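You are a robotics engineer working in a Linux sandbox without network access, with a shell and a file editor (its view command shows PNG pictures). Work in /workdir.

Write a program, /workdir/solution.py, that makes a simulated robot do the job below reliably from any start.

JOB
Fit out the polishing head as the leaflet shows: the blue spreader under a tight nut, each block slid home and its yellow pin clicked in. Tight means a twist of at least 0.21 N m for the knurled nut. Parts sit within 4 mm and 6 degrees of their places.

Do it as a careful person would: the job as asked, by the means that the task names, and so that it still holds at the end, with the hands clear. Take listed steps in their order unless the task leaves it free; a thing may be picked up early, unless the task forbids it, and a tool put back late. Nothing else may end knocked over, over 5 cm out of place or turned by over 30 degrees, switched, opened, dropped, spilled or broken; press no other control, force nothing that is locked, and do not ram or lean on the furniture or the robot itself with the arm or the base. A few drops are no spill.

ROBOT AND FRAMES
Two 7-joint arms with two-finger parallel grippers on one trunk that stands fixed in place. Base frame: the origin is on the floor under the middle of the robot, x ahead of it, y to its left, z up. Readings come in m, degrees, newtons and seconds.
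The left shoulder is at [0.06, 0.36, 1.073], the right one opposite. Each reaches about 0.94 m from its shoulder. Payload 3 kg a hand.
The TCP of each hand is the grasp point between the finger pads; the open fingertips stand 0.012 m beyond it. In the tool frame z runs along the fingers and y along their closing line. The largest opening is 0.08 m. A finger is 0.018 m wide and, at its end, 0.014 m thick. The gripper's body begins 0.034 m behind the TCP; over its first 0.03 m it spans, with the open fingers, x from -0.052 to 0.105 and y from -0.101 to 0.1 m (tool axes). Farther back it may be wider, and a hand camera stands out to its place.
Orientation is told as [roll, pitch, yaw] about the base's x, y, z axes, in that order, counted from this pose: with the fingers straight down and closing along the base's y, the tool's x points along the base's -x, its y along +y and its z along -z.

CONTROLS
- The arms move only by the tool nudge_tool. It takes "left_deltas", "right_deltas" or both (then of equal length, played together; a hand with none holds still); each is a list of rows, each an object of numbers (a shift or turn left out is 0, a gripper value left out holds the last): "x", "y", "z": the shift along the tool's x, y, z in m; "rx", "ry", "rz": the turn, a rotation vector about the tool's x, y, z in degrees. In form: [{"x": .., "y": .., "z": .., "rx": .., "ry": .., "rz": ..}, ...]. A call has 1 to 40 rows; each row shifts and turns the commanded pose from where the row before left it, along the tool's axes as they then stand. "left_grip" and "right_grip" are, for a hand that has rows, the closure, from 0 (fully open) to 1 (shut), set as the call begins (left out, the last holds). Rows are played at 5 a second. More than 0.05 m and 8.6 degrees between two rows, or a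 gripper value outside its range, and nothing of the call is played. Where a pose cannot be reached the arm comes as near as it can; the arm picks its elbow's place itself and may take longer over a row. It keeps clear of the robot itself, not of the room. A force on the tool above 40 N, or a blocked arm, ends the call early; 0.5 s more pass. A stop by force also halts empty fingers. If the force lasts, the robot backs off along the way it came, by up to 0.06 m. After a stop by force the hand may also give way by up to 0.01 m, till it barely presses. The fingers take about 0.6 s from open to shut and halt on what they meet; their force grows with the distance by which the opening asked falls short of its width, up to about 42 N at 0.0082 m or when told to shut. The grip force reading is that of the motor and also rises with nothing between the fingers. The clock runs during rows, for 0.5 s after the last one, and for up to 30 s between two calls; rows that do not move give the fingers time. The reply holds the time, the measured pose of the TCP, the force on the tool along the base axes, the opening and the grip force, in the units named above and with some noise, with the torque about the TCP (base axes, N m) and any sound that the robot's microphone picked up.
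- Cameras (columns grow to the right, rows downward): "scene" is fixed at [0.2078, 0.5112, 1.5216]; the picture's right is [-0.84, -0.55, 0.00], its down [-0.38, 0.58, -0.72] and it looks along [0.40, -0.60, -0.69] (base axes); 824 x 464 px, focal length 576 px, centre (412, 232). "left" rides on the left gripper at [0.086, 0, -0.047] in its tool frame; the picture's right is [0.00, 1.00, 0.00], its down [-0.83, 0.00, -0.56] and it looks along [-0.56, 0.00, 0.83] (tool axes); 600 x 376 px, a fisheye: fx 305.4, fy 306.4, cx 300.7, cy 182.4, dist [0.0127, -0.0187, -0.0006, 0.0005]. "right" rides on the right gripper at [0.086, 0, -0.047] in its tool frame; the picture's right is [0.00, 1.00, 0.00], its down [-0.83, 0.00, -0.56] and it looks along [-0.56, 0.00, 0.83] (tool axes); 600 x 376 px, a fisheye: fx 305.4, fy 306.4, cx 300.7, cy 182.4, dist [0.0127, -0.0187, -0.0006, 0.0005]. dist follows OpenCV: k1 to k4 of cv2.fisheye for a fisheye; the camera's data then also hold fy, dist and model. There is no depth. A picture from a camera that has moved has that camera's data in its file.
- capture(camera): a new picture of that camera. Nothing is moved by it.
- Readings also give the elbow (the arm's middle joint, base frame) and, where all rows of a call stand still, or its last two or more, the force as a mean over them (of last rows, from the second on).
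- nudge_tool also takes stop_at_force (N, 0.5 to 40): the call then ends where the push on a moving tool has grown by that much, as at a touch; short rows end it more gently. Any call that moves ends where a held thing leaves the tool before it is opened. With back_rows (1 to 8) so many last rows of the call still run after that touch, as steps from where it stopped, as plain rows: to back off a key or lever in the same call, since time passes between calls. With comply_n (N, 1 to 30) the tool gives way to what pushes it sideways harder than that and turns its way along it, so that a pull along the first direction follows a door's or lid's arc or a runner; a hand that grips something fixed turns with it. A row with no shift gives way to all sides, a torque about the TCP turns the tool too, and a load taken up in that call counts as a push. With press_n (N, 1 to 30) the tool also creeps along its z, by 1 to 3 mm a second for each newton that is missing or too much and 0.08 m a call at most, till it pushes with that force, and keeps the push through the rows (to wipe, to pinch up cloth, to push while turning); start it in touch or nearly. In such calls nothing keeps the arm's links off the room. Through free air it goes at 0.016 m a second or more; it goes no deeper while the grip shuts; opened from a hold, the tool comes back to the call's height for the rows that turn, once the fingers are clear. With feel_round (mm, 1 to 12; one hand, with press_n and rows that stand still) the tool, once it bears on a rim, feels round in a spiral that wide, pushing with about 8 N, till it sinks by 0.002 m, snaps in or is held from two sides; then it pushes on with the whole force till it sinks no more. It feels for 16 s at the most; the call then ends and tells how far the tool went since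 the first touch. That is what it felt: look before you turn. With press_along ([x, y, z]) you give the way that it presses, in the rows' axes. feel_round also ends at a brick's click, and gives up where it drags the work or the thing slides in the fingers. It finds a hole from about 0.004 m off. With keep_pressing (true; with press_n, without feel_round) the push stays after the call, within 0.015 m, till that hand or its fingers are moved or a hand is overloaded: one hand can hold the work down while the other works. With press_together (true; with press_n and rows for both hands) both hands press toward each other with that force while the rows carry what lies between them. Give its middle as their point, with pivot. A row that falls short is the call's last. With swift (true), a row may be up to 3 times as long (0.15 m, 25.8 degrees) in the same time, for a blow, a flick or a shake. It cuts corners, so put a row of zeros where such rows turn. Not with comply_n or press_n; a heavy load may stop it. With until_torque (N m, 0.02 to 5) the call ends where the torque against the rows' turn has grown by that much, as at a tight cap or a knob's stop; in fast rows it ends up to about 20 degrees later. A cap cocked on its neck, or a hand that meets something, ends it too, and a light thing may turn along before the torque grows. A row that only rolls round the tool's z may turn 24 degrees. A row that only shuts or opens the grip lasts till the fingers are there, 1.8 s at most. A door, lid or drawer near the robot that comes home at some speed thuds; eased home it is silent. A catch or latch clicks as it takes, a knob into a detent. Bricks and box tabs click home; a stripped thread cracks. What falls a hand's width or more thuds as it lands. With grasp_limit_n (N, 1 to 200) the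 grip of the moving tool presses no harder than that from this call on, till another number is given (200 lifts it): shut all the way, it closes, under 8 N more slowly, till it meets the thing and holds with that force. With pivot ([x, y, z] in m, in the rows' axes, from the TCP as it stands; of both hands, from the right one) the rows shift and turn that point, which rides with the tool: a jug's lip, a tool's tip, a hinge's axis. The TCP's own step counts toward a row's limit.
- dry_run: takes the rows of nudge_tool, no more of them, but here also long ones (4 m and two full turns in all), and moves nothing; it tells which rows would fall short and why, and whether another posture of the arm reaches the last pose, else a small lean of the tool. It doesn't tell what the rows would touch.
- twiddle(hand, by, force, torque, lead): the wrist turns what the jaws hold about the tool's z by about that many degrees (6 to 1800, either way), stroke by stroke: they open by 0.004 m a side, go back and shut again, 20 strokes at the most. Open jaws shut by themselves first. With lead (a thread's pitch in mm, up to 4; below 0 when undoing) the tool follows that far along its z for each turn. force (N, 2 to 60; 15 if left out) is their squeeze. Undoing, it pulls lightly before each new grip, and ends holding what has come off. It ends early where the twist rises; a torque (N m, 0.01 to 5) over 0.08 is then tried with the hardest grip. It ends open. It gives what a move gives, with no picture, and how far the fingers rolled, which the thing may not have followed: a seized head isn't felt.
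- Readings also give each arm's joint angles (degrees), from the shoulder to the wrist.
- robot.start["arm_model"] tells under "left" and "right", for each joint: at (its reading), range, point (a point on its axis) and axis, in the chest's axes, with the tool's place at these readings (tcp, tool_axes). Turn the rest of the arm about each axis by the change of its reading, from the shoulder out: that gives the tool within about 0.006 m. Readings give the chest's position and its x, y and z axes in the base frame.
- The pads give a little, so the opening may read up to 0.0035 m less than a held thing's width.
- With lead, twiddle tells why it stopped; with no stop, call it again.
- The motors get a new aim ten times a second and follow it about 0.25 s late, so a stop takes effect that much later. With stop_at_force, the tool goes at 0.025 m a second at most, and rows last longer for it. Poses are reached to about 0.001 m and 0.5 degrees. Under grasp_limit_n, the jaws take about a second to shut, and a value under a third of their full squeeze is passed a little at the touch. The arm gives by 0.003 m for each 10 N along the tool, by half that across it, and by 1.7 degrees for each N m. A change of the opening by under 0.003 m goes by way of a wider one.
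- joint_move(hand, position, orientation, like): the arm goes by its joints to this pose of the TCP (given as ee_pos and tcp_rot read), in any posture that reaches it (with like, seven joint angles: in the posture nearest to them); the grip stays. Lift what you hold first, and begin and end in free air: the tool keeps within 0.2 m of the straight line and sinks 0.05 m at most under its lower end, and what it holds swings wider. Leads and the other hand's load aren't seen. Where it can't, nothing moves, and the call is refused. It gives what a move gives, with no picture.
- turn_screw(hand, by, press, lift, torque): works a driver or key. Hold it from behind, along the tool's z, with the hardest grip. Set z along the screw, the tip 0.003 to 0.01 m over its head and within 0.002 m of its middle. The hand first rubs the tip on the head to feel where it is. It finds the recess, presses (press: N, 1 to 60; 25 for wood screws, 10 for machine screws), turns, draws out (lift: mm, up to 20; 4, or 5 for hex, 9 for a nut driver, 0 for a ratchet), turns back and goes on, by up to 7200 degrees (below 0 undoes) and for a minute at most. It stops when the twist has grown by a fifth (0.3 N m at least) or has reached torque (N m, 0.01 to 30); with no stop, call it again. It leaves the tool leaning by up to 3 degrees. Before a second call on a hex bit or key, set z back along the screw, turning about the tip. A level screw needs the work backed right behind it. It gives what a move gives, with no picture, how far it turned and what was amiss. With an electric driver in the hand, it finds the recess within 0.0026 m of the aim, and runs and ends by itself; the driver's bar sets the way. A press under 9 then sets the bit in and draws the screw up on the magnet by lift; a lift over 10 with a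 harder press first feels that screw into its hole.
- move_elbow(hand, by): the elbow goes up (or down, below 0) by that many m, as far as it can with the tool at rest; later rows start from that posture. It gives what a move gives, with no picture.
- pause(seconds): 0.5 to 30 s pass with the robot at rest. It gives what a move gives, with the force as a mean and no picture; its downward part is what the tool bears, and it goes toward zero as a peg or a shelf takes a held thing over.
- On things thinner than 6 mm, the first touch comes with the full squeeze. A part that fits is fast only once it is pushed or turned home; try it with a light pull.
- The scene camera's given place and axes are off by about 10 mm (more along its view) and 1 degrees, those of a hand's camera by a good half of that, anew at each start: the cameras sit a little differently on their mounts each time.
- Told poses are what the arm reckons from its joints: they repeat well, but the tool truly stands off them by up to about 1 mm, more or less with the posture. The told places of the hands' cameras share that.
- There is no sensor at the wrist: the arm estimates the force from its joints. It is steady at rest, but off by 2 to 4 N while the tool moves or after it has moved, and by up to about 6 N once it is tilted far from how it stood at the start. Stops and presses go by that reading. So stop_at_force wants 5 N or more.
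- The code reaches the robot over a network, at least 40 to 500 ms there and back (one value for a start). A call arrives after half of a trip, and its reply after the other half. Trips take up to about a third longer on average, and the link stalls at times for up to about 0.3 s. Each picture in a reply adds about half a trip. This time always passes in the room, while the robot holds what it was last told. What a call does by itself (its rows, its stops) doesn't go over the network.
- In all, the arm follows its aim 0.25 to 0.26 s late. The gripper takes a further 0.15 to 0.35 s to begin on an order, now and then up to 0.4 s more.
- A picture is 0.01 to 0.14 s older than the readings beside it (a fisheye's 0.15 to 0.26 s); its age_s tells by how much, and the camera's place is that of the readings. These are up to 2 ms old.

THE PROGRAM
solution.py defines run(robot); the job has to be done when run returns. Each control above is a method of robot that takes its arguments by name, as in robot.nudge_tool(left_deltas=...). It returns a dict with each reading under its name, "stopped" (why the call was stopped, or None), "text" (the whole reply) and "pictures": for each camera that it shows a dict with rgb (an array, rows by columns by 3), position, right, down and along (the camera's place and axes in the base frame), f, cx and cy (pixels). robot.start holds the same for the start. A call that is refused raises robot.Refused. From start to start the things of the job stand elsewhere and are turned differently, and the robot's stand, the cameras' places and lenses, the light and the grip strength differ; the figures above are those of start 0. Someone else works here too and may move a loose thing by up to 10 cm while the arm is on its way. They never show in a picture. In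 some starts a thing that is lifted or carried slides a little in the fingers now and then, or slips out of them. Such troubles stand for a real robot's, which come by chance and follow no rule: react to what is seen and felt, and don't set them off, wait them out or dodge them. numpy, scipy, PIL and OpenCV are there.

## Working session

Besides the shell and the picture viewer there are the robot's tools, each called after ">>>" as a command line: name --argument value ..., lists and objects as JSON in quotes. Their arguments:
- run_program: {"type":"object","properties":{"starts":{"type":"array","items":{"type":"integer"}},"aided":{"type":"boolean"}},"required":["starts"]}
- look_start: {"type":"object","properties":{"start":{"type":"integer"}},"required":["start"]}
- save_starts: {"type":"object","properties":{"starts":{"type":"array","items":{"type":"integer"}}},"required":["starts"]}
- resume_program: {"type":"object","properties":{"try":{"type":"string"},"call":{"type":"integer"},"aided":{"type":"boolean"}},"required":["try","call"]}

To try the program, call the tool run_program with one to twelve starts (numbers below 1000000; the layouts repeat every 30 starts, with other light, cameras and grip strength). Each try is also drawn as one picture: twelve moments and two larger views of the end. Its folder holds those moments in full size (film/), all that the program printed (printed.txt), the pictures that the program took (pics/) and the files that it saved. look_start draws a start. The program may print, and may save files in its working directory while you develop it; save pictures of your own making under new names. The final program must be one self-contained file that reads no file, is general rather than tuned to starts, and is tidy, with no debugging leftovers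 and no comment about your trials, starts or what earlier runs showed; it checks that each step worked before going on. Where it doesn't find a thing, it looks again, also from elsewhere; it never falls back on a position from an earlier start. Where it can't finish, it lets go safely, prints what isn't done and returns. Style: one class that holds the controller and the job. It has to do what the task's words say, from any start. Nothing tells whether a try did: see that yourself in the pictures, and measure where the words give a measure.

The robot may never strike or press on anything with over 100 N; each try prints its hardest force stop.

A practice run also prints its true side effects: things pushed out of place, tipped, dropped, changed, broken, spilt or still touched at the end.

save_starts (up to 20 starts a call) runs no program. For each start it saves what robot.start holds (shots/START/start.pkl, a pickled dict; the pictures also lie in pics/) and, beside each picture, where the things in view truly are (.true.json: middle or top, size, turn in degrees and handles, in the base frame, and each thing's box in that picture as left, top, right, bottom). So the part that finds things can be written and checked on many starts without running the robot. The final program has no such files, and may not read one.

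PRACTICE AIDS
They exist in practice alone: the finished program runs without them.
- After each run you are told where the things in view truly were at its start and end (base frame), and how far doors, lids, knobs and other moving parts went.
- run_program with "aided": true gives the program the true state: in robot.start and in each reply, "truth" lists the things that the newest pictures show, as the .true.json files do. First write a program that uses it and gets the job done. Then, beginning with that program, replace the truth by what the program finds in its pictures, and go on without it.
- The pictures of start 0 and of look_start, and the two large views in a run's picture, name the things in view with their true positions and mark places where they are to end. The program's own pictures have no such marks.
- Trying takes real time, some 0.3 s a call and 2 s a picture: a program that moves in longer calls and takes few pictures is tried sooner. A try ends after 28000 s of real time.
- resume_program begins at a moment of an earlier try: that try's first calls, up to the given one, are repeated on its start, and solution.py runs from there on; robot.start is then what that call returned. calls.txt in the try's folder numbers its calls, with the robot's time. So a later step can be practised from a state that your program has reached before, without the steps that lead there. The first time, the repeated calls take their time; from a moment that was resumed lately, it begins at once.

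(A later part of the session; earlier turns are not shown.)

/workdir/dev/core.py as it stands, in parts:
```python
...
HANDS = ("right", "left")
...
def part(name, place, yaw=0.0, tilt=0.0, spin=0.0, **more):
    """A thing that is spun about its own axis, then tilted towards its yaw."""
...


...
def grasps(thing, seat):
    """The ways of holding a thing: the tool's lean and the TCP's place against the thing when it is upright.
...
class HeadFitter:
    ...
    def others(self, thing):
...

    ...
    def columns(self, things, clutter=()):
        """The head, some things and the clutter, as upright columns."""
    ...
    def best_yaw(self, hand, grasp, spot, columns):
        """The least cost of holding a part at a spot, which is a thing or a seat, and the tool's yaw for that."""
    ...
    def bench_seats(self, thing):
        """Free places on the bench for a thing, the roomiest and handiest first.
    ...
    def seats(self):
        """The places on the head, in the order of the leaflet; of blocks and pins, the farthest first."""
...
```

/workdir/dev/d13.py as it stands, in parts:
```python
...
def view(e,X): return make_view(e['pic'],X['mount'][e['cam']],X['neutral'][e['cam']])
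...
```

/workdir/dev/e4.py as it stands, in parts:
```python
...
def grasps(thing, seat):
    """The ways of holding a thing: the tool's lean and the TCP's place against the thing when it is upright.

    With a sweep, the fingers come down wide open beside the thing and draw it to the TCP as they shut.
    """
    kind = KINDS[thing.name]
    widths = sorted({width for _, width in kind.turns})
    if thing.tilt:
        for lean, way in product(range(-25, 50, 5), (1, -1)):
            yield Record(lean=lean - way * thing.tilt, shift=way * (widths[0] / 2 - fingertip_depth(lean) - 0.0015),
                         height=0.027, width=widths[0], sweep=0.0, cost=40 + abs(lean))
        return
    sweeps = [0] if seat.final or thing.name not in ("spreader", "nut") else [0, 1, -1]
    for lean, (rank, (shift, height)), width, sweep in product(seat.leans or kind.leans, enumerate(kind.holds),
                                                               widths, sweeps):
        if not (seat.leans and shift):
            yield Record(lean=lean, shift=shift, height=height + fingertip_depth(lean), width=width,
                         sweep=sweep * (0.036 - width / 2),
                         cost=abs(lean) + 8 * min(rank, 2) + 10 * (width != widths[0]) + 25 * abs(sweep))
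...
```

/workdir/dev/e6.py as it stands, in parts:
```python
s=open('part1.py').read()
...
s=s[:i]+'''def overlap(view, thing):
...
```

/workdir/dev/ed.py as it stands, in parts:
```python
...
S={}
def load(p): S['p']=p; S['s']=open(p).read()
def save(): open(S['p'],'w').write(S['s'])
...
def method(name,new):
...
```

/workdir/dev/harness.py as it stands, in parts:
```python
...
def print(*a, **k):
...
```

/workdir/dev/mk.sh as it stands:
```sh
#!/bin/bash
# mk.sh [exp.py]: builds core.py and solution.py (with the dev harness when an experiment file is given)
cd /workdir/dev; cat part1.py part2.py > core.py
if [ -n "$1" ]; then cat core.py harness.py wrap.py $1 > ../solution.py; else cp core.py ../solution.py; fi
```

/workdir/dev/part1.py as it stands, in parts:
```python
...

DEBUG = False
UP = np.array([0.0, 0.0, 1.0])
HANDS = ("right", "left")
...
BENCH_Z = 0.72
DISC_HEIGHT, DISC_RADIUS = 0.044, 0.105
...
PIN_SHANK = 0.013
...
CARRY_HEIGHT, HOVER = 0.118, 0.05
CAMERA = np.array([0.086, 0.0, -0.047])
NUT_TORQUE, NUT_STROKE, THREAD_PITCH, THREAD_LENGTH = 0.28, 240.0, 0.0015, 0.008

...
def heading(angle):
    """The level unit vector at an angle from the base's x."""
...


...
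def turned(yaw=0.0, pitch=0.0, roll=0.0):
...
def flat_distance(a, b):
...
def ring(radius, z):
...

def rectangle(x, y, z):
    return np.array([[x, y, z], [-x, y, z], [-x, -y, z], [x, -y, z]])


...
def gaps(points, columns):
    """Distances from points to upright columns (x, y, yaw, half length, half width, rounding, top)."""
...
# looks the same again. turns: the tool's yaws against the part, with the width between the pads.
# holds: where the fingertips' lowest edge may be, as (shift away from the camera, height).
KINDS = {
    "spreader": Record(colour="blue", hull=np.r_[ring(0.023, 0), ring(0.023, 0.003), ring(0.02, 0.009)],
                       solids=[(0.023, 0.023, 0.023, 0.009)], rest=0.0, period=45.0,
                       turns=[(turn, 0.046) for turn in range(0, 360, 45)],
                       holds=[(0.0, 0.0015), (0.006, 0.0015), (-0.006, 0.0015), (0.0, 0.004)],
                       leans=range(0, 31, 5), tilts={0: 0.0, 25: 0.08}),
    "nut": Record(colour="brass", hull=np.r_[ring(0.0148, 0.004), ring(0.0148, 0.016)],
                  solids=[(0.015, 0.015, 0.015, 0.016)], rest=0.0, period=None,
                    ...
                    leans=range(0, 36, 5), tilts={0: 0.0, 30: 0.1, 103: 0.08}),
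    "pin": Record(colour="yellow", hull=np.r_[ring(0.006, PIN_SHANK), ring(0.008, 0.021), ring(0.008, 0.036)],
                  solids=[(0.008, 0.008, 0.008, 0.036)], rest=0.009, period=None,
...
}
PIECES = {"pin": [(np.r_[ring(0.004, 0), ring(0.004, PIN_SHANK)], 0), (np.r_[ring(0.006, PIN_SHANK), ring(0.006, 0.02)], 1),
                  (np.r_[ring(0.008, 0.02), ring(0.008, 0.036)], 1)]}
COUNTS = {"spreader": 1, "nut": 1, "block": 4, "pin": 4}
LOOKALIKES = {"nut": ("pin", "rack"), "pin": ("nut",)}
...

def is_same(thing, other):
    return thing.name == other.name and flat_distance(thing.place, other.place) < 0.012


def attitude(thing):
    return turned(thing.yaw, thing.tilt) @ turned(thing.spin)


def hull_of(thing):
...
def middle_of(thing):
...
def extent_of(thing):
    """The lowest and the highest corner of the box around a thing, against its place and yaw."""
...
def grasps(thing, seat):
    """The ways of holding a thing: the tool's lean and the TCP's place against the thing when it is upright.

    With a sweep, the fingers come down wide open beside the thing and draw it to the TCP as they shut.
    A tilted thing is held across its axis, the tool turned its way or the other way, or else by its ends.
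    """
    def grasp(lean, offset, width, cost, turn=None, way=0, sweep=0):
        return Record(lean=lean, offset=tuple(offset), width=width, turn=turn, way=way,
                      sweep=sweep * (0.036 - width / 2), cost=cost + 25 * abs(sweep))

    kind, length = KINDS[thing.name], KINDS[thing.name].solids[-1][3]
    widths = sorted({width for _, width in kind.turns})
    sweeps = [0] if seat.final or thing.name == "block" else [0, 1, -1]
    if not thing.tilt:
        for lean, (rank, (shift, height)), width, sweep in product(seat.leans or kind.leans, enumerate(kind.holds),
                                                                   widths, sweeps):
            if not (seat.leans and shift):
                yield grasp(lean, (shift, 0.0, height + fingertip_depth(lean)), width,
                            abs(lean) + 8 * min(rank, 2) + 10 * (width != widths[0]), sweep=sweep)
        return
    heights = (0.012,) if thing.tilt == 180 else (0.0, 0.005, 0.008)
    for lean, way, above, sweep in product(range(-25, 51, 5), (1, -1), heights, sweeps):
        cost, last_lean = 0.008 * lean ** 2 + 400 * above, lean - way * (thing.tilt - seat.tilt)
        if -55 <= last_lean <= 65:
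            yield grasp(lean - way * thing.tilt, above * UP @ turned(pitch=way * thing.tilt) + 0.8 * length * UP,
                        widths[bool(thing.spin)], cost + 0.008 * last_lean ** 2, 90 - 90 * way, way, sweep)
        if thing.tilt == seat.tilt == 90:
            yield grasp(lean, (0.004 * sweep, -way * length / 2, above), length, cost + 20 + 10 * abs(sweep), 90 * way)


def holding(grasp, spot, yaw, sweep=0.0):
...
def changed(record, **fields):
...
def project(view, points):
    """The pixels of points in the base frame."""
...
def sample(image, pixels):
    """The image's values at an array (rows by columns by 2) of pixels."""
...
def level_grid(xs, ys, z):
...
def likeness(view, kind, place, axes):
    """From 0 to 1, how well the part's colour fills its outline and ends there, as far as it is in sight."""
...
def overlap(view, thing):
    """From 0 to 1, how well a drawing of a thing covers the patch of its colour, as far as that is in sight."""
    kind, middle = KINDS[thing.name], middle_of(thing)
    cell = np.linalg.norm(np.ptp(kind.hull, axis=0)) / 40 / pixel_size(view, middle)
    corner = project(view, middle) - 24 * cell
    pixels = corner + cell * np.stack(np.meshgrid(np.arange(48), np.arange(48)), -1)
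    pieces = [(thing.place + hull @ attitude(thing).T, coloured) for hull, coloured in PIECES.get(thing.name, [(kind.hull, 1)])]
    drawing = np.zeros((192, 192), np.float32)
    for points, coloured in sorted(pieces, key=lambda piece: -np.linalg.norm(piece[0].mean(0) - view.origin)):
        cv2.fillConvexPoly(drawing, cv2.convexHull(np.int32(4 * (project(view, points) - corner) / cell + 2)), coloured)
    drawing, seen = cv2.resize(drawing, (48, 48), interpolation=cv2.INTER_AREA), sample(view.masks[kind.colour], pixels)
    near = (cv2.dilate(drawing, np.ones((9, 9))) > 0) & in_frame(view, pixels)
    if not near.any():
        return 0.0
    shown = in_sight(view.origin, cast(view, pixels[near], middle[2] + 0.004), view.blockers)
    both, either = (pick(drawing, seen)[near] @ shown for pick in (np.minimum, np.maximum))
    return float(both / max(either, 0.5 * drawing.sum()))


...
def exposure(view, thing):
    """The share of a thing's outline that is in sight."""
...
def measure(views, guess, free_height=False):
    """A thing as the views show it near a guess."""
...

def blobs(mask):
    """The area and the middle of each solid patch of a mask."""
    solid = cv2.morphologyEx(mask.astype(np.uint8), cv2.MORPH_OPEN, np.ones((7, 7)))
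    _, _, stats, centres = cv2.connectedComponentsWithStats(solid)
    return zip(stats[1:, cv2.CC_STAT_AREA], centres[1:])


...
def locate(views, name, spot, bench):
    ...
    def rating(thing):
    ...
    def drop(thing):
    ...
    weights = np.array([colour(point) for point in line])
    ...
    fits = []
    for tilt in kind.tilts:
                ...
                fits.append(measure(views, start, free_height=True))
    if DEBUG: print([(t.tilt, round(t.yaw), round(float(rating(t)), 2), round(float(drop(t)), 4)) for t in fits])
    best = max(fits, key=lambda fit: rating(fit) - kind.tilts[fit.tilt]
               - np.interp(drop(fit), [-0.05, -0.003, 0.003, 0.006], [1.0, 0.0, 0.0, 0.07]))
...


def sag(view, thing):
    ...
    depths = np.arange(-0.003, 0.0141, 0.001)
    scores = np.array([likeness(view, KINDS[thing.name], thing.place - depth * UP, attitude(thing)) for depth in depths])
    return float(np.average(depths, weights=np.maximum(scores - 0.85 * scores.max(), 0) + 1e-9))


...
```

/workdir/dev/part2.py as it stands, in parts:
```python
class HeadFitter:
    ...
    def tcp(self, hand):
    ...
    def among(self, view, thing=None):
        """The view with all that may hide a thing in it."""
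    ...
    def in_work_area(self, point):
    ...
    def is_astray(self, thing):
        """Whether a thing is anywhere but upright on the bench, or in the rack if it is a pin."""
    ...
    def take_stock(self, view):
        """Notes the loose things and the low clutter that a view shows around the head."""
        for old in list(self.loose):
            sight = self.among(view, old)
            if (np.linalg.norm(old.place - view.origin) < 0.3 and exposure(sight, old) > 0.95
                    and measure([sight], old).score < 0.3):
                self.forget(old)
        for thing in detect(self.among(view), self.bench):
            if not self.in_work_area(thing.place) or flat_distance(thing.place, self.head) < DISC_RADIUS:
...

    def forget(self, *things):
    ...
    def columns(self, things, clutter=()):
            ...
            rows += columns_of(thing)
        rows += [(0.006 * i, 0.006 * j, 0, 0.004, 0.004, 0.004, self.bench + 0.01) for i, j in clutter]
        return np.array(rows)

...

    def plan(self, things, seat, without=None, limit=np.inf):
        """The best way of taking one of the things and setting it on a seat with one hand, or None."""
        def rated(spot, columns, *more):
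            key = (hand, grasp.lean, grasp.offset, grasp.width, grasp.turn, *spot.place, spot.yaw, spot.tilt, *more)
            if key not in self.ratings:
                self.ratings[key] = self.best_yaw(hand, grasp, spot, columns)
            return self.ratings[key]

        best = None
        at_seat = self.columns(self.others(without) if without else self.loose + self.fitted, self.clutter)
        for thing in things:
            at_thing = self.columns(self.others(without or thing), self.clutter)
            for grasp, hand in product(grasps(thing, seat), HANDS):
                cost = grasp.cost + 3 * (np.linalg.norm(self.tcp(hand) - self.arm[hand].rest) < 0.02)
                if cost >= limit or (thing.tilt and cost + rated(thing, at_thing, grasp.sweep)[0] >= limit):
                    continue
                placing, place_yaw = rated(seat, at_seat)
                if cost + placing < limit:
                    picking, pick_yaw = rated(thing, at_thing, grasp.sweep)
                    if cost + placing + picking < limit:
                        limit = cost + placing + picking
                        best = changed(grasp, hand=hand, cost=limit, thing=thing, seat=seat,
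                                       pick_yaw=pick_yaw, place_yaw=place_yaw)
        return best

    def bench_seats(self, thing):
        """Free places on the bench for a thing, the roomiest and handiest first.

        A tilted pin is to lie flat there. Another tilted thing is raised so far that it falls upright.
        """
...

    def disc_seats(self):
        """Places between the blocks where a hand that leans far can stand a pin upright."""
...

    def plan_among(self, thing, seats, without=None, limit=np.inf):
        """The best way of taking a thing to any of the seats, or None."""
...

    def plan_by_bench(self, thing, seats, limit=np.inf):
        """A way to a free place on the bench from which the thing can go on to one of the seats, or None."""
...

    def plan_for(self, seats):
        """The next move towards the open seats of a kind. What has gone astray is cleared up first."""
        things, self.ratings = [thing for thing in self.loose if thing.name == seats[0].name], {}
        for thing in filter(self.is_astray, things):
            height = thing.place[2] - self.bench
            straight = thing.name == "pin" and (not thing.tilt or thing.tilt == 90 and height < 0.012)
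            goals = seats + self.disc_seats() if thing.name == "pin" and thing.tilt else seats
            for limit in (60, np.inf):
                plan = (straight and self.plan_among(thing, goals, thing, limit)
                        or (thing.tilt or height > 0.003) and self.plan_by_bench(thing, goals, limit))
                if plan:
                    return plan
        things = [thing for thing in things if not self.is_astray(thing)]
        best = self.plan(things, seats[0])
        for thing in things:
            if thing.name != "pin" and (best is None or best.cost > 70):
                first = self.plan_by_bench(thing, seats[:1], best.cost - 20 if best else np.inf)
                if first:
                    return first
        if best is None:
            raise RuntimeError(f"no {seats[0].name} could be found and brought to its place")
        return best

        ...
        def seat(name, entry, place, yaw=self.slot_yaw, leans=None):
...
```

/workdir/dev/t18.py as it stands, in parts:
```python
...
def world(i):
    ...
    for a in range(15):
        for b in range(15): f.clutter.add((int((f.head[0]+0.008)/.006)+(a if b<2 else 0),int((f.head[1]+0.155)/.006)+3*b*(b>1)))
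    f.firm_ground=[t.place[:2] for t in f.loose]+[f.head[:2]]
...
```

View /workdir/v/a.png

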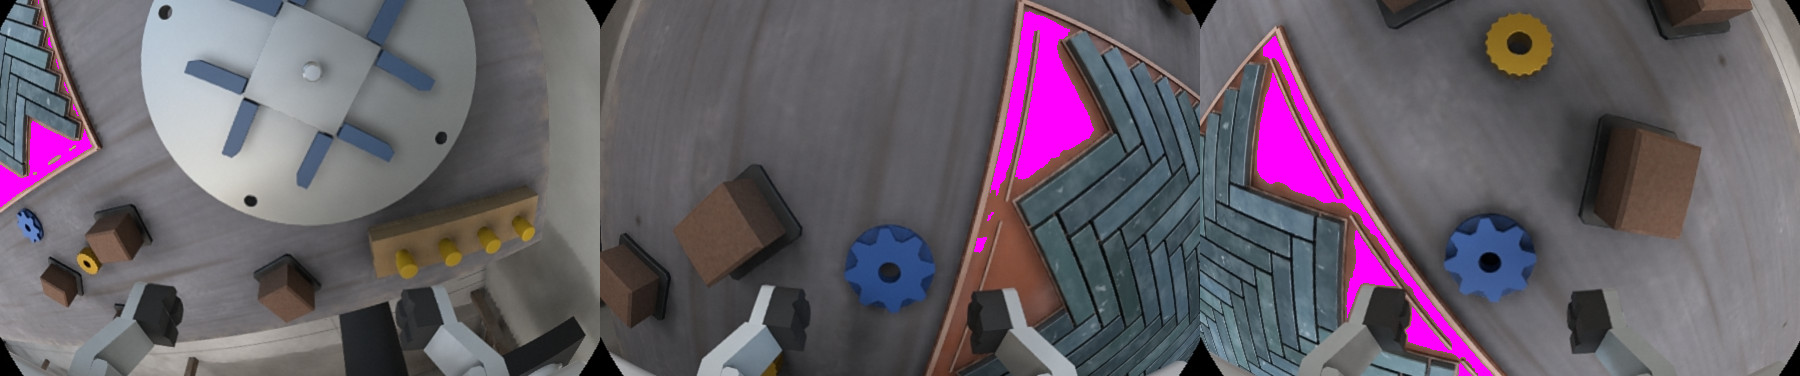

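```bash
cd /workdir/dev && cat > t39.py <<'EOF'
from t18 import *
import d13
f=world(21); seats=f.seats(); f.fitted=seats[:1]
rack=[t for t in f.loose if t.name in('rack','pin')]
f.loose=rack+[part('block',np.array([x,y,.72]),a) for x,y,a in ((.691,-.227,97),(.638,-.034,111),(.621,.101,-17),(.689,.201,68))]
t=part('nut',np.array([.7066,.0131,.735]),297.4,90); f.loose.append(t)
print(f.head,[ (np.round(s.place,3),s.yaw,s.tilt) for s in f.bench_seats(t)[::8]])
stop=f.bench_seats(t)[0]; cols=f.columns(f.others(t),f.clutter)
for g in grasps(t,stop):
    if g.sweep: continue
    for h in HANDS:
        c=f.best_yaw(h,g,t,cols)
        p=min((f.best_yaw(h,g,s,cols) for s in f.bench_seats(t)[:16]),key=lambda x:x[0])
        if c[0]<np.inf or p[0]<np.inf: print(h,'way',g.way,'lean',g.lean+g.way*90,'>',g.lean+g.way*stop.tilt,np.round(g.offset,3),round(c[0],1),round(p[0],1))
EOF
python3 t39.py
```

```text
[ 0.795 -0.125  0.764] [(array([0.712, 0.055, 0.726]), 0, 25), (array([0.712, 0.035, 0.726]), 0, 25), (array([0.712, 0.075, 0.726]), 0, 25), (array([0.712, 0.095, 0.726]), 0, 25), (array([0.692, 0.035, 0.726]), 0, 25), (array([0.692, 0.055, 0.726]), 0, 25), (array([0.732, 0.055, 0.726]), 0, 25), (array([0.732, 0.035, 0.726]), 0, 25), (array([0.732, 0.075, 0.726]), 0, 25), (array([0.712, 0.015, 0.726]), 0, 25), (array([0.732, 0.095, 0.726]), 0, 25), (array([0.732, 0.115, 0.726]), 0, 25)]
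right way -1 lean -25 > 40 [0.    0.    0.013] inf 2.7
left way -1 lean -25 > 40 [0.    0.    0.013] inf 2.3
right way -1 lean -25 > 40 [0.005 0.    0.013] inf 10.3
left way -1 lean -25 > 40 [0.005 0.    0.013] inf 9.1
right way -1 lean -25 > 40 [0.008 0.    0.013] inf 21.7
left way -1 lean -25 > 40 [0.008 0.    0.013] inf 23.1
right way -1 lean -20 > 45 [0.    0.    0.013] inf 2.7
left way -1 lean -20 > 45 [0.    0.    0.013] inf 2.3
right way -1 lean -20 > 45 [0.005 0.    0.013] inf 13.6
left way -1 lean -20 > 45 [0.005 0.    0.013] inf 13.3
right way -1 lean -20 > 45 [0.008 0.    0.013] inf 31.4
left way -1 lean -20 > 45 [0.008 0.    0.013] inf 33.5
right way -1 lean -10 > 55 [0.008 0.    0.013] 108.6 inf
left way -1 lean -10 > 55 [0.008 0.    0.013] 116.6 inf
right way -1 lean -5 > 60 [0.    0.    0.013] 89.9 inf
left way -1 lean -5 > 60 [0.    0.    0.013] 92.4 inf
right way -1 lean -5 > 60 [0.005 0.    0.013] 38.5 inf
left way -1 lean -5 > 60 [0.005 0.    0.013] 41.0 inf
right way -1 lean -5 > 60 [0.008 0.    0.013] 38.5 inf
left way -1 lean -5 > 60 [0.008 0.    0.013] 41.0 inf
right way -1 lean 0 > 65 [0.    0.    0.013] 51.5 inf
left way -1 lean 0 > 65 [0.    0.    0.013] 54.1 inf
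right way -1 lean 0 > 65 [0.005 0.    0.013] 1.7 inf
left way -1 lean 0 > 65 [0.005 0.    0.013] 4.3 inf
right way -1 lean 0 > 65 [0.008 0.    0.013] 1.7 inf
left way -1 lean 0 > 65 [0.008 0.    0.013] 4.3 inf
right way 1 lean 10 > -55 [0.    0.    0.013] 14.4 inf
left way 1 lean 10 > -55 [0.    0.    0.013] 19.3 inf
right way 1 lean 10 > -55 [-0.005  0.     0.013] 1.9 inf
left way 1 lean 10 > -55 [-0.005  0.     0.013] 6.0 inf
right way 1 lean 10 > -55 [-0.008  0.     0.013] 1.9 inf
left way 1 lean 10 > -55 [-0.008  0.     0.013] 5.6 inf
right way 1 lean 15 > -50 [-0.005  0.     0.013] 25.3 inf
left way 1 lean 15 > -50 [-0.005  0.     0.013] 50.2 inf
right way 1 lean 15 > -50 [-0.008  0.     0.013] 1.9 inf
left way 1 lean 15 > -50 [-0.008  0.     0.013] 25.9 inf
left way 1 lean 35 > -30 [0.    0.    0.013] inf 1.3
left way 1 lean 35 > -30 [-0.005  0.     0.013] inf 1.3
left way 1 lean 35 > -30 [-0.008  0.     0.013] inf 1.3
right way 1 lean 40 > -25 [0.    0.    0.013] inf 0.6
left way 1 lean 40 > -25 [0.    0.    0.013] inf 1.3
right way 1 lean 40 > -25 [-0.005  0.     0.013] inf 0.6
left way 1 lean 40 > -25 [-0.005  0.     0.013] inf 1.3
right way 1 lean 40 > -25 [-0.008  0.     0.013] inf 0.6
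left way 1 lean 40 > -25 [-0.008  0.     0.013] inf 1.3
right way 1 lean 45 > -20 [0.    0.    0.013] inf 0.6
left way 1 lean 45 > -20 [0.    0.    0.013] inf 0.5
right way 1 lean 45 > -20 [-0.005  0.     0.013] inf 0.6
left way 1 lean 45 > -20 [-0.005  0.     0.013] inf 0.5
right way 1 lean 45 > -20 [-0.008  0.     0.013] inf 0.6
left way 1 lean 45 > -20 [-0.008  0.     0.013] inf 0.5
right way 1 lean 50 > -15 [0.    0.    0.013] inf 0.6
left way 1 lean 50 > -15 [0.    0.    0.013] inf 0.5
right way 1 lean 50 > -15 [-0.005  0.     0.013] inf 0.6
left way 1 lean 50 > -15 [-0.005  0.     0.013] inf 0.5
right way 1 lean 50 > -15 [-0.008  0.     0.013] inf 0.6
left way 1 lean 50 > -15 [-0.008  0.     0.013] inf 0.5
```

```bash
cd /workdir/dev && python3 t36.py 013 014 016 017 018; cat t36.py
```

```text
013_start0 spreader dt 19.5 rise 0.049 moved 0.001 from head 0.248 (pick 0.247) row 10 deltas: 10
013_start18 block dt 4.3 rise 0.100 moved 0.018 from head 0.149 (pick 0.163) row 7 deltas: 34
013_start18 block dt 5.5 rise 0.101 moved 0.292 from head 0.007 (pick 0.298) row 13 deltas: 16
013_start3 block dt 4.9 rise 0.099 moved 0.082 from head 0.267 (pick 0.345) row 10 deltas: 28
014_start31 spreader dt 10.3 rise 0.015 moved 0.141 from head 0.285 (pick 0.365) row 2 deltas: 2
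014_start31 nut dt 6.8 rise 0.033 moved 0.252 from head 0.268 (pick 0.396) row 12 deltas: 12
014_start34 block dt 5.2 rise 0.023 moved 0.000 from head 0.230 (pick 0.230) row 7 deltas: 7
014_start47 pin dt 9.9 rise 0.089 moved 0.181 from head 0.036 (pick 0.188) row 24 deltas: 34
014_start54 block dt 7.7 rise 0.100 moved 0.089 from head 0.149 (pick 0.233) row 15 deltas: 22
014_start69 nut dt 7.1 rise 0.115 moved 0.116 from head 0.180 (pick 0.137) row 16 deltas: 36
014_start69 nut dt 5.4 rise 0.115 moved 0.021 from head 0.127 (pick 0.147) row 7 deltas: 23
016_start107 pin dt 7.5 rise 0.091 moved 0.128 from head 0.124 (pick 0.234) row 15 deltas: 15
017_start126 nut dt 6.0 rise 0.113 moved 0.018 from head 0.157 (pick 0.175) row 7 deltas: 29
017_start137 nut dt 6.3 rise 0.118 moved 0.073 from head 0.100 (pick 0.173) row 10 deltas: 10
018_start201 nut dt 7.0 rise 0.113 moved 0.024 from head 0.165 (pick 0.190) row 8 deltas: 29
018_start204 block dt 5.2 rise 0.100 moved 0.097 from head 0.282 (pick 0.378) row 7 deltas: 22
018_start204 block dt 5.1 rise 0.101 moved 0.129 from head 0.218 (pick 0.341) row 8 deltas: 16
018_start204 block dt 3.9 rise 0.026 moved 0.001 from head 0.342 (pick 0.342) row 1 deltas: 16
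import glob,re,sys,numpy as np
for d in sorted(sum((glob.glob(f'/workdir/runs/{p}_*') for p in sys.argv[1:]),[])):
    L=open(d+'/trace.txt').read().split('\n'); name=None; grip=None
    h=re.search(r'head \[([^\]]*)\]',L[-2]); head=np.array(h[1].split(),float) if h else None
    for l in L:
        m=re.match(r'> pick <(\w+)',l)
        if m: name=m[1]; grip=None
        m=re.search(r'\] nudge (\w) \{(.*?)\} t([\d.]+) \[([^\]]*)\]',l)
        if m:
            t=float(m[3]); p=np.array(m[4].split(','),float)
            if 'grip: 1.0' in m[2] and grip is None: grip=(t,p)
            if 'left the tool' in l and grip:
                print(d.split('/')[-1],name,f'dt {t-grip[0]:.1f} rise {p[2]-grip[1][2]:.3f} moved {np.hypot(*(p-grip[1])[:2]):.3f} from head {np.hypot(*(p-head)[:2]):.3f} (pick {np.hypot(*(grip[1]-head)[:2]):.3f})',re.search(r'row \d+',l)[0],m[2])
```

```bash
cd /workdir/dev
cat > /tmp/e.py <<'EOF'
import sys; sys.path.insert(0,'/workdir/dev')
from ed import *
load('part1.py')
rep('DEBUG = False\n','')
rep('''    if DEBUG: print([(t.tilt, round(t.yaw), round(float(rating(t)), 2), round(float(drop(t)), 4)) for t in fits])
''','')
rep('''CAMERA = np.array([0.086, 0.0, -0.047])
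''','''CAMERA, FINGER_ROW = np.array([0.086, 0.0, -0.047]), 260
''')
rep('''PIECES = {"pin": [(np.r_[ring(0.004, 0), ring(0.004, PIN_SHANK)], 0), (np.r_[ring(0.006, PIN_SHANK), ring(0.006, 0.02)], 1),
                  (np.r_[ring(0.008, 0.02), ring(0.008, 0.036)], 1)]}
''','''# The convex pieces of a thing that is not drawn well by its hull, and whether they show its colour.
PIECES = {"pin": [(cylinder(0.004, 0.0, PIN_SHANK), False), (cylinder(0.006, PIN_SHANK, 0.02), True),
                  (cylinder(0.008, 0.02, 0.036), True)]}
''')
rep('''def rectangle(x, y, z):''','''def cylinder(radius, bottom, top):
    return np.r_[ring(radius, bottom), ring(radius, top)]


def rectangle(x, y, z):''')
rep('hull=np.r_[ring(0.023, 0), ring(0.023, 0.003), ring(0.02, 0.009)]','hull=np.r_[cylinder(0.023, 0.0, 0.003), ring(0.02, 0.009)]')
rep('hull=np.r_[ring(0.0148, 0.004), ring(0.0148, 0.016)]','hull=cylinder(0.0148, 0.004, 0.016)')
rep('hull=np.r_[ring(0.006, PIN_SHANK), ring(0.008, 0.021), ring(0.008, 0.036)]','hull=np.r_[ring(0.006, PIN_SHANK), cylinder(0.008, 0.021, 0.036)]')
rep('''# holds: where the fingertips' lowest edge may be, as (shift away from the camera, height).
''','''# holds: where the fingertips' lowest edge may be, as (shift away from the camera, height).
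# leans: those of the tool that suit it. tilts: how it may lie after a fall, and how unlikely that is.
''')
rep('''def attitude(thing):''','''def is_on(thing, seat):
    """Whether a thing stands on a seat, though it may not be all the way down."""
    offset = thing.place - seat.place
    return not thing.tilt and np.hypot(*offset[:2]) < 0.003 and abs(offset[2]) < 0.01


def righted(thing):
    """The tilt at which to set a thing down: flat if it is a fallen pin, else as near upright as a hand gets it."""
    return 90 if thing.name == "pin" and 0 < thing.tilt < 180 else max(0, thing.tilt - 65)


def at_rest(seat):
    """The thing that has been let go at a seat on the bench, once it has come to rest."""
    tilt = 90 if seat.name == "pin" and 0 < seat.tilt < 180 else seat.tilt * (seat.tilt > 65)
    return part(seat.name, seat.place, seat.yaw, tilt, seat.spin * bool(tilt))


def attitude(thing):''')
rep('''    kind, length = KINDS[thing.name], KINDS[thing.name].solids[-1][3]
    widths = sorted({width for _, width in kind.turns})
    sweeps = [0] if seat.final or thing.name == "block" else [0, 1, -1]
''','''    kind = KINDS[thing.name]
    radius, _, _, length = kind.solids[-1]
    widths = sorted({width for _, width in kind.turns})
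    slides = thing.name != "block" and middle_of(thing)[2] < BENCH_Z + 0.02
    sweeps = [0, 1, -1] if slides and not seat.final else [0]
''')
rep('''    heights = (0.012,) if thing.tilt == 180 else (0.0, 0.005, 0.008)
''','''    heights = (0.012, 0.0145) if thing.tilt == 180 else (0.0, 0.005, 0.008)
''')
rep('''        if thing.tilt == seat.tilt == 90:
            yield grasp(lean, (0.004 * sweep, -way * length / 2, above), length, cost + 20 + 10 * abs(sweep), 90 * way)
''','''        if thing.tilt == seat.tilt == 90:
            offset = (sweep * radius / 2, -way * length / 2, above)
            yield grasp(lean, offset, length, cost + 20 + 10 * abs(sweep), 90 * way)
''')
rep('''    pieces = [(thing.place + hull @ attitude(thing).T, coloured) for hull, coloured in PIECES.get(thing.name, [(kind.hull, 1)])]
    drawing = np.zeros((192, 192), np.float32)
    for points, coloured in sorted(pieces, key=lambda piece: -np.linalg.norm(piece[0].mean(0) - view.origin)):
        cv2.fillConvexPoly(drawing, cv2.convexHull(np.int32(4 * (project(view, points) - corner) / cell + 2)), coloured)
    drawing, seen = cv2.resize(drawing, (48, 48), interpolation=cv2.INTER_AREA), sample(view.masks[kind.colour], pixels)
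''','''    pieces = [(thing.place + hull @ attitude(thing).T, float(coloured))
              for hull, coloured in PIECES.get(thing.name, [(kind.hull, True)])]
    drawing = np.zeros((192, 192), np.float32)
    for points, colour in sorted(pieces, key=lambda piece: -np.linalg.norm(piece[0].mean(0) - view.origin)):
        cv2.fillConvexPoly(drawing, cv2.convexHull(np.int32(4 * (project(view, points) - corner) / cell + 2)), colour)
    drawing = cv2.resize(drawing, (48, 48), interpolation=cv2.INTER_AREA)
    seen = sample(view.masks[kind.colour], pixels)
''')
rep('''def blobs(mask):''','''def is_gone(view, thing):
    """Whether a view shows the place of a thing from near, clear of the fingers and all else, and empty."""
    return (np.linalg.norm(thing.place - view.origin) < 0.3 and project(view, hull_of(thing))[:, 1].max() < FINGER_ROW
            and exposure(view, thing) > 0.95 and measure([view], thing).score < 0.3)


def blobs(mask):''')
rep('''    scores = np.array([likeness(view, KINDS[thing.name], thing.place - depth * UP, attitude(thing)) for depth in depths])
''','''    scores = np.array([likeness(view, KINDS[thing.name], place, attitude(thing))
                       for place in thing.place - depths[:, None] * UP])
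''')
save()

load('part2.py')
rep('[:260]','[:FINGER_ROW]')
rep('''        for old in list(self.loose):
            sight = self.among(view, old)
            if (np.linalg.norm(old.place - view.origin) < 0.3 and exposure(sight, old) > 0.95
                    and measure([sight], old).score < 0.3):
                self.forget(old)
''','''        self.forget(*[old for old in self.loose if is_gone(self.among(view, old), old)])
''')
rep('(0.006 * i, 0.006 * j, 0, 0.004, 0.004, 0.004, self.bench + 0.01)','(0.006 * i, 0.006 * j, 0, 0.008, 0.008, 0.008, self.bench + 0.01)')
method('plan','''
    def plan(self, things, seat, without=None, limit=np.inf):
        """The best way of taking one of the things and setting it on a seat with one hand, or None.

        Where the things stand for a later state of a known thing, that one is left out of the picture.
        """
        def rated(spot, columns, *more):
            key = (hand, grasp.lean, grasp.offset, grasp.width, grasp.turn, *spot.place, spot.yaw, spot.tilt, *more)
            if key not in self.ratings:
                self.ratings[key] = self.best_yaw(hand, grasp, spot, columns)
            return self.ratings[key]

        best = None
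        at_seat = self.columns(self.others(without) if without else self.loose + self.fitted, self.clutter)
        for thing in things:
            at_thing = self.columns(self.others(without or thing), self.clutter)
            for grasp, hand in product(grasps(thing, seat), HANDS):
                cost = grasp.cost + 3 * (np.linalg.norm(self.tcp(hand) - self.arm[hand].rest) < 0.02)
                if cost >= limit or (thing.tilt and cost + rated(thing, at_thing, grasp.sweep)[0] >= limit):
                    continue
                placing, place_yaw = rated(seat, at_seat)
                if cost + placing < limit:
                    picking, pick_yaw = rated(thing, at_thing, grasp.sweep)
                    if cost + placing + picking < limit:
                        limit = cost + placing + picking
                        best = changed(grasp, hand=hand, cost=limit, thing=thing, seat=seat,
                                       pick_yaw=pick_yaw, place_yaw=place_yaw)
        return best
''')
method('bench_seats','''
    def bench_seats(self, thing, tilt):
        """Free places on the bench for a thing at a tilt, the roomiest and handiest first."""
        shape = changed(thing, tilt=tilt, spin=thing.spin * bool(tilt))
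        low, high = extent_of(shape)
        ground = cv2.convexHull(np.array(self.firm_ground, np.float32))
        spots = level_grid(np.arange(-0.3, 0.0, 0.02), np.arange(-0.2, 0.45, 0.02), 0.0).reshape(-1, 3)
        spots = np.array([p for p in spots + self.head - DISC_HEIGHT * UP
                          if cv2.pointPolygonTest(ground, (float(p[0]), float(p[1])), True) > -0.005])
        room = gaps(spots, self.columns(self.others(thing), self.clutter)).min(1) - np.hypot(*(high - low)[:2]) / 2
        handiness = np.minimum(room, 0.075 if tilt else 0.035) - 0.1 * np.hypot(spots[:, 0] - 0.55, spots[:, 1])
        best = [i for i in np.argsort(-handiness) if room[i] > 0.005][:12]
        yaws = range(0, 360, 45) if tilt % 180 else range(0, 180, 45) if thing.name == "block" else [0]
        return [stopover(shape, spots[i] - turned(yaw) @ np.r_[(low + high)[:2] / 2, low[2]], yaw)
                for i, yaw in product(best, yaws)]
''')
method('disc_seats','''
    def disc_seats(self, thing):
        """Places between the slots, where the hand can lean far out over the rim.

        A fallen pin is stood upright there, and an overturned spreader on its edge so that it falls upright.
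        """
        if (thing.name, thing.tilt) == ("spreader", 180):
            shape, orbit, height = changed(thing, tilt=72), 0.067, 0.022
        elif thing.name == "pin" and thing.tilt:
            shape, orbit, height = changed(thing, tilt=0), 0.085, 0.0
        else:
            return []
        return [stopover(shape, self.head + orbit * heading(way) + height * UP, way + 180)
                for way in self.slot_yaw + np.arange(45.0, 360.0, 90.0)]
''')
method('plan_by_bench','''
    def plan_by_bench(self, thing, tilts, seats, known, limit):
        """The first move of a way to one of the seats, with a stop on the bench for each of the tilts, or None."""
        if not tilts:
            return self.plan_among(thing, seats, known, limit)
        for stop in self.bench_seats(known, tilts[0]):
            first = self.plan([thing], stop, known, limit)
            if first and self.plan_by_bench(at_rest(stop), tilts[1:], seats, known, limit):
                return first
        return None

    def routes(self, thing):
        """For a thing that has gone astray, the tilts at which to set it down on its way, the shortest way first."""
        height = middle_of(thing)[2] - self.bench
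        if thing.name == "pin" and not thing.tilt:
            return [()]
        if (thing.name, thing.tilt) in (("pin", 90), ("spreader", 180)):
            return [(), (thing.tilt,)] if height < 0.012 else [(thing.tilt,)]
        falls_right = at_rest(thing).tilt == at_rest(changed(thing, tilt=righted(thing))).tilt
        return [(righted(thing),), (thing.tilt,) if falls_right else (thing.tilt, righted(thing))]
''')
method('plan_for','''
    def plan_for(self, seats):
        """The next move towards the open seats of a kind. What has gone astray is cleared up first."""
        things, self.ratings = [thing for thing in self.loose if thing.name == seats[0].name], {}
        for thing in filter(self.is_astray, things):
            under = [seat for seat in seats if is_on(thing, seat)]
            goals = under or seats + self.disc_seats(thing)
            for limit, tilts in product((60, np.inf), [()] if under else self.routes(thing)):
                if plan := self.plan_by_bench(thing, tilts, goals, thing, limit):
                    return plan
        things = [thing for thing in things if not self.is_astray(thing)]
        best = self.plan(things, seats[0])
        for thing in things:
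            if thing.name != "pin" and (best is None or best.cost > 70):
                self.ratings = {}
                if plan := self.plan_by_bench(thing, (0,), seats[:1], thing, best.cost - 20 if best else np.inf):
                    return plan
        if best is None:
            raise RuntimeError(f"no {seats[0].name} could be found and brought to its place")
        return best
''')
save()
load('part1.py')
rep('''def is_same(thing, other):''','''def stopover(thing, place, yaw):
    """A seat on which a thing is set down on its way."""
    return part(thing.name, place, yaw, thing.tilt, thing.spin, entry=[place], leans=None, final=False)


def is_same(thing, other):''')
save()
EOF
python3 /tmp/e.py && ./mk.sh && sed -i 's/f.head\[0\]+0.008/f.head[0]+0.014/; s/f.head\[1\]+0.155/f.head[1]+0.161/' t18.py && cat > t40.py <<'EOF'
"""t40.py KIND TILT layouts seed : random fallen parts, is there a way back?"""
from t18 import *
def sh(p): return f"{p.hand[0].upper()}{p.lean+p.way*p.thing.tilt:.0f}>{p.lean+p.way*p.seat.tilt:.0f}({p.cost:.0f})"+"E"*(p.turn in (90,-90))+"S"*bool(p.sweep)
name,tilt=sys.argv[1],int(sys.argv[2]); rng=np.random.default_rng(int(sys.argv[4])); stats=[]
for i in eval(sys.argv[3]):
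    out=[];t0=time.time()
    for rep in range(3):
        f=world(i); seats=f.seats(); k={'spreader':0,'nut':1,'block':2+rng.integers(4),'pin':6+rng.integers(4)}[name]
        f.fitted=seats[:k]
        for s in seats[:k+1]:
            src=min((t for t in f.loose if t.name==s.name),key=lambda t:rng.random()); f.forget(src)
        todo=[s for s in seats[k:] if s.name==name]
        while True:
            p=src.place+rng.uniform(0,.8)*(f.head-src.place)+np.r_[rng.normal(0,.035,2),0]; p[2]=f.bench
            t=part(name,p,rng.uniform(0,360),tilt,90.*rng.integers(2)*(name=='block' and tilt>0),score=1,range=.2); lo,hi=extent_of(t); t.place[2]-=lo[2]
            H_=hull_of(t); cols=f.columns(f.loose,f.clutter); g=gaps(H_,cols[1:]).min(); rim=flat_distance(middle_of(t),f.head)-DISC_RADIUS
            if g>0.002 and rim>(0.0 if name!='block' else 0.025) and f.in_work_area(p): break
        f.loose.append(t); s=f'[{1000*g:.0f},{1000*rim:.0f}]'; ok=False
        for _ in range(6):
            try: p=f.plan_for(todo)
            except RuntimeError: break
            if p.thing is not t:
                ok=not f.is_astray(t); break
            s+=sh(p)
            if p.seat.final: s+='!'; ok=True; break
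            f.forget(t); t=at_rest(p.seat); t.place=t.place.copy()
            if t.name=='spreader' and t.tilt==72: t=part(name,np.r_[(t.place-0.016*heading(t.yaw))[:2],f.head[2]])
            elif flat_distance(t.place,f.head)>DISC_RADIUS: t.place[2]=f.bench-extent_of(t)[0][2]
            f.loose.append(t); s+=f'~{t.tilt} '
        out.append(s+('' if ok else f'FAIL{np.round(t.place-f.head,2)[:2]}y{t.yaw:.0f}')); stats.append(ok)
    print(i,' | '.join(out),f'{time.time()-t0:.0f}s',flush=True)
print(np.mean(stats))
EOF
(timeout 500 python3 t40.py nut 90 "range(0,30,2)" 1 > a.txt 2>&1 &) ; timeout 500 python3 t18.py "range(30)"; cat a.txt
```

```text
0 sR nR bR10 bR bR bL30L(63,s22) pR5 pR pR pR 0s
1 sL> sR nL> nR bR30 bR25 bR15 bL> bR pR30 pR20 pR pR 1s
2 sL nL bL bR bL bL pL pR pR pR 0s
3 sR nR bR15 bR15 bR bR20 pR20 pR15 pR pR 0s
4 sR5 nL> nR bR35(65,s8) bR20L bR bL25L pR30(75,s5) pR15xd10(99,s5) pRxd10 pRxd-10 4s
5 sR15 nR bR35(64,s8) bR20L bL10 bL25L pR30(75,s4) pR20d10 pR pR 1s
6 sR nR bR bR bR bR pR pR pR pR 0s
7 sR nR bR5 bR bR bR5 pR pR pR pR 0s
8 sR nR bR bR bR bR pR pR pR pR 0s
9 sR nL35x(98,s84)> nR bR30 bR20 bR bL> bR pR30 pR20 pR pR 3s
10 sL nL5> nL bL bR bR bL pL pR pR pR 0s
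11 sL> sR nR bR25 bR20 bR bR15L pR20 pR15 pR pR 1s
12 sR nL bL15L bR20 bL bL pL20d-10 pR10 pR pR 1s
13 sL20 nL> nR-3(57,s6) bL35L(69,s21) bR30L(60,s28) bL bL15L pL40hd-20(136,s9) pR30xd10(87,s5) pL pR 1s
14 sR nR bR bR bL bR15 pR pR pR pR5 0s
15 sR5x nR bR bR bR5 bR10Lh pL pR10 pR25 pR30 1s
16 sR nR15Sh(144,s35)> nR bR15 bR15 bRL bR25 pR20 pR15 pR pR 2s
17 sR5x nR bR bR bR bL pL pR5 pR5 pR5 1s
18 sL nL bR5 bR bL bL pR5 pR pR pR 0s
19 sR30x(60,s67) nR bR30 bR25 bR bL> bR pR30 pR20 pR pR 1s
20 sR10 nL> nR3 bL35L(69,s21) bR30L(60,s28) bL bL15L pL40hd-20(136,s9) pR30xd10(86,s5) pL pR 1s
21 sR5 nL> nR bR30 bR25 bR5 bR20(62,s53) pR30 pR20 pR pR 1s
22 sR nL bL bRh bL bLL pR pR5 pR5 pR5 0s
23 sL> sR5 nL> nR bR35(66,s8) bR20L bL10 bL20L pR30(75,s4) pR20d10 pR pR 1s
24 sR nR bR bR bR bR pR pR pR pRxd-10 1s
25 sR15 nR bR25 bR20 bL15 bL> bR pR30 pR20 pR pR 1s
26 sL> sR nL25xS(104,s79)> nR bR30 bR25 bR10 bR10 pR30 pR20 pR pR 3s
27 sR nL> nR bR30 bR25 bL15 bR25L(56,s66) pR30 pR20 pR pR 1s
28 sR10x nR bR bR bR bR5 pR pR pR pR 0s
29 sL15x nL> nR3 bL35L(70,s21) bR20L(71,s10) bL bL15L pL40hd-20(136,s9) pR30xd10(87,s5) pL pR 2s
0 [8,101]R-15>50(57)~0 R0>0(3)! | [15,85]R-15>50(42)~0 R0>0(3)! | [4,192]L0>0(22)E~90 L-25>40(32)~0 R0>0(3)! 2s
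2 [14,132]L-20>45(42)~0 L0>0(3)! | [23,141]R-15>50(24)~0 L0>0(3)! | [47,190]R35>-30(23)~0 L0>0(3)! 1s
4 [53,34]L50>-15(35)~0 R0>0(34)! | [11,111]L-20>45(49)~0 R0>0(44)! | [44,127]L50>-15(26)~0 R0>0(34)! 1s
6 [97,85]R-15>50(54)S~0 R0>0(4)! | [55,33]R-5>-5(3)~90 R-20>45(48)~0 R0>0(3)! | [50,32]R-5>-5(32)E~90 R-20>45(48)~0 R0>0(3)! 5s
8 [24,5]FAIL[-0.05  0.09]y77 | [33,12]L-5>-5(123)E~90 L-20>45(31)~0 R0>0(3)! | [10,93]L-20>45(28)~0 R0>0(3)! 9s
10 [54,70]R-20>45(36)~0 L0>0(3)! | [2,152]R0>0(23)E~90 R-20>45(36)~0 L0>0(3)! | [28,55]L40>-25(31)~0 L0>0(3)! 4s
12 [13,101]L0>0(22)E~90 L40>-25(49)S~0 R0>0(3)! | [4,86]L35>-30(23)~0 R0>0(3)! | [14,96]L-20>45(25)~0 R0>0(3)! 2s
14 [3,35]R0>0(30)E~90 L-20>45(34)~0 R0>0(3)! | [35,7]FAIL[-0.03  0.1 ]y78 | [28,10]L0>0(33)E~90 L-20>45(34)~0 R0>0(3)! 7s
```

```bash
cd /workdir/dev && (timeout 550 python3 t40.py block 103 "range(1,30,4)" 1 > a.txt 2>&1; timeout 250 python3 t40.py pin 180 "range(1,30,4)" 1 >> a.txt 2>&1 ) & cd /workdir/dev; timeout 280 python3 t40.py spreader 180 "range(0,30,4)" 1;  timeout 280 python3 t40.py pin 90 "range(0,30,4)" 1; sleep 5; cat a.txt
```

```text
0 [72,167]FAIL[-0.19  0.2 ]y152 | [53,150]FAIL[-0.16  0.2 ]y119 | [26,36]FAIL[-0.07  0.12]y353 2s
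4 [20,0]FAIL[-0.07  0.08]y349 | [30,34]FAIL[-0.12  0.08]y231 | [51,49]FAIL[-0.07  0.14]y283 3s
8 [40,72]FAIL[-0.09  0.15]y316 | [25,34]FAIL[-0.04  0.13]y347 | [25,62]FAIL[-0.09  0.14]y113 3s
12 [8,63]FAIL[-0.14  0.09]y283 | [15,53]FAIL[-0.12  0.1 ]y109 | [13,15]FAIL[-0.08  0.09]y134 3s
16 [34,86]FAIL[-0.06  0.18]y258 | [12,82]FAIL[-0.08  0.17]y193 | [7,163]FAIL[-0.11  0.24]y34 2s
20 [28,12]FAIL[-0.09  0.07]y78 | [33,112]FAIL[-0.17  0.13]y122 | [41,55]FAIL[-0.14  0.08]y334 2s
24 [20,24]FAIL[0.07 0.11]y330 | [8,19]FAIL[0.   0.12]y180 | [28,12]FAIL[0.08 0.09]y17 2s
28 [16,34]FAIL[0.08 0.11]y88 | [14,4]FAIL[0.05 0.1 ]y73 | [47,32]FAIL[0.14 0.02]y249 3s
0.0
0 [90,90]R45>-45(39)! | [48,27]R-5>-5(40)E~90 L35>-55(39)~0 R0>0(1)! | [30,6]L-20>-20(143)E~90 R35>-55(39)! 2s
4 [24,8]R-5>-5(112)~90 R0>0(4)~90 R35>-55(40)! | [5,22]FAIL[-0.13  0.06]y306 | [6,73]R0>0(5)~90 R35>-55(40)! 4s
8 [32,29]R0>0(65)~90 R0>0(4)~90 R45>-45(38)! | [12,51]FAIL[-0.12 -0.11]y347 | [13,20]L-10>-10(28)E~90 R45>-45(38)~0 R0>0(1)! 5s
12 [11,61]L0>0(105)S~90 L35>-55(39)! | [41,11]R-20>-20(45)~90 L35>-55(39)! | [21,77]L5>5(5)~90 L35>-55(39)! 2s
16 [45,14]R-20>-20(65)E~90 R-25>65(53)! | [13,29]R0>0(6)~90 R-25>65(53)! | [26,6]FAIL[-0.12 -0.05]y59 4s
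20 [35,26]R-5>-5(48)E~90 L35>-55(39)~0 L5>5(11)! | [39,34]L-15>-15(27)E~90 L-25>65(50)~0 R20>20(48)! | [32,9]FAIL[-0.13 -0.02]y358 4s
24 [52,93]R45>-45(39)! | [10,19]R-25>65(151)! | [38,80]R5>5(6)~90 R35>-55(40)! 2s
28 [4,121]R5>5(7)~90 R45>-45(38)~0 R0>0(1)! | [11,111]L0>0(45)S~90 R45>-45(38)! | [43,34]R0>0(23)E~90 R45>-45(38)! 1s
0.8333333333333334
1 [18,115]R35>-30(21)~0  | [57,68]L-5>60(36)~0 R0>0(1)! | [100,147]L25>-40(20)~0 R0>0(1)! 0s
5 [56,37]L-5>-5(2)~103 L30>-35(19)~0 R0>0(1)! | [9,36]L-5>60(37)~0  | [54,103]L45>-20(23)~0 R0>0(1)! 0s
9 [47,43]L30>-35(21)~0 R25>25(34)! | [78,118]L-15>50(27)~0 R0>0(1)! | [112,370]L30>-35(20)~0  0s
13 [39,63]L-10>55(32)~0 L0>0(3)! | [23,107]R-25>40(25)~0  | [4,25]L-5>-5(132)~103 L20>-45(25)~0 R30>30(57)! 1s
17 [67,60]R-15>50(30)~0 R0>0(3)! | [4,157]L30>-35(20)~0  | [56,56]L0>65(40)~0 R0>0(2)! 0s
21 [32,103]L-25>40(23)~0  | [55,145]L30>-35(19)~0  | [47,29]R0>65(59)~0  1s
25 [35,251]L25>-40(22)~0  | [15,39]L25>-40(40)~0 R0>0(2)! | [37,125]L35>-30(21)~0  0s
29 [67,189]L-15>50(27)~0 R0>0(1)! | [58,126]L-15>50(24)~0  | [34,146]L30>-35(20)~0 R30>30(57)! 0s
1.0
1 [54,61]R50>-15(29)~90 R35>-55(57)! | [19,19]L35>-30(52)~90 L45>-45(39)~0 R10>10(14)! | [3,77]L0>0(38)~180 R50>-15(29)~90 R35>-55(57)! 12s
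5 [27,27]L-25>40(26)~90 L45>-45(38)~0 R15>15(22)! | [27,1]FAIL[-0.1  -0.03]y248 | [33,2]FAIL[-0.11  0.01]y356 22s
```

```bash
cd /workdir/dev && cat a.txt | tail -7; sed -i 's/if -55 <= last_lean <= 65:/if -60 <= last_lean <= 65:/' part1.py && sed -i 's/changed(thing, tilt=72), 0.067, 0.022/changed(thing, tilt=70), 0.067, 0.0215/' part2.py && sed -i 's/t.tilt==72/t.tilt==70/' t40.py && ./mk.sh && timeout 280 python3 t40.py spreader 180 "range(0,30,4)" 1
```

```text
21 [32,103]L-25>40(23)~0  | [55,145]L30>-35(19)~0  | [47,29]R0>65(59)~0  1s
25 [35,251]L25>-40(22)~0  | [15,39]L25>-40(40)~0 R0>0(2)! | [37,125]L35>-30(21)~0  0s
29 [67,189]L-15>50(27)~0 R0>0(1)! | [58,126]L-15>50(24)~0  | [34,146]L30>-35(20)~0 R30>30(57)! 0s
1.0
1 [54,61]R50>-15(29)~90 R35>-55(57)! | [19,19]L35>-30(52)~90 L45>-45(39)~0 R10>10(14)! | [3,77]L0>0(38)~180 R50>-15(29)~90 R35>-55(57)! 12s
5 [27,27]L-25>40(26)~90 L45>-45(38)~0 R15>15(22)! | [27,1]FAIL[-0.1  -0.03]y248 | [33,2]FAIL[-0.11  0.01]y356 22s
9 [7,67]L-15>50(46)~90 L45>-45(39)~0 R10>10(14)! | [41,17]R-25>40(29)~90 R45>-45(39)! | [23,4]FAIL[-0.1   0.04]y90 14s
0 [72,167]FAIL[-0.19  0.2 ]y152 | [53,150]FAIL[-0.16  0.2 ]y119 | [26,36]FAIL[-0.07  0.12]y353 2s
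4 [20,0]FAIL[-0.07  0.08]y349 | [30,34]FAIL[-0.12  0.08]y231 | [51,49]FAIL[-0.07  0.14]y283 3s
8 [40,72]FAIL[-0.09  0.15]y316 | [25,34]FAIL[-0.04  0.13]y347 | [25,62]FAIL[-0.09  0.14]y113 4s
12 [8,63]FAIL[-0.14  0.09]y283 | [15,53]FAIL[-0.12  0.1 ]y109 | [13,15]FAIL[-0.08  0.09]y134 3s
16 [34,86]FAIL[-0.06  0.18]y258 | [12,82]FAIL[-0.08  0.17]y193 | [7,163]FAIL[-0.11  0.24]y34 3s
20 [28,12]FAIL[-0.09  0.07]y78 | [33,112]FAIL[-0.17  0.13]y122 | [41,55]FAIL[-0.14  0.08]y334 3s
24 [20,24]FAIL[0.07 0.11]y330 | [8,19]FAIL[0.   0.12]y180 | [28,12]FAIL[0.08 0.09]y17 3s
28 [16,34]FAIL[0.08 0.11]y88 | [14,4]FAIL[0.05 0.1 ]y73 | [47,32]FAIL[0.14 0.02]y249 3s
0.0
```

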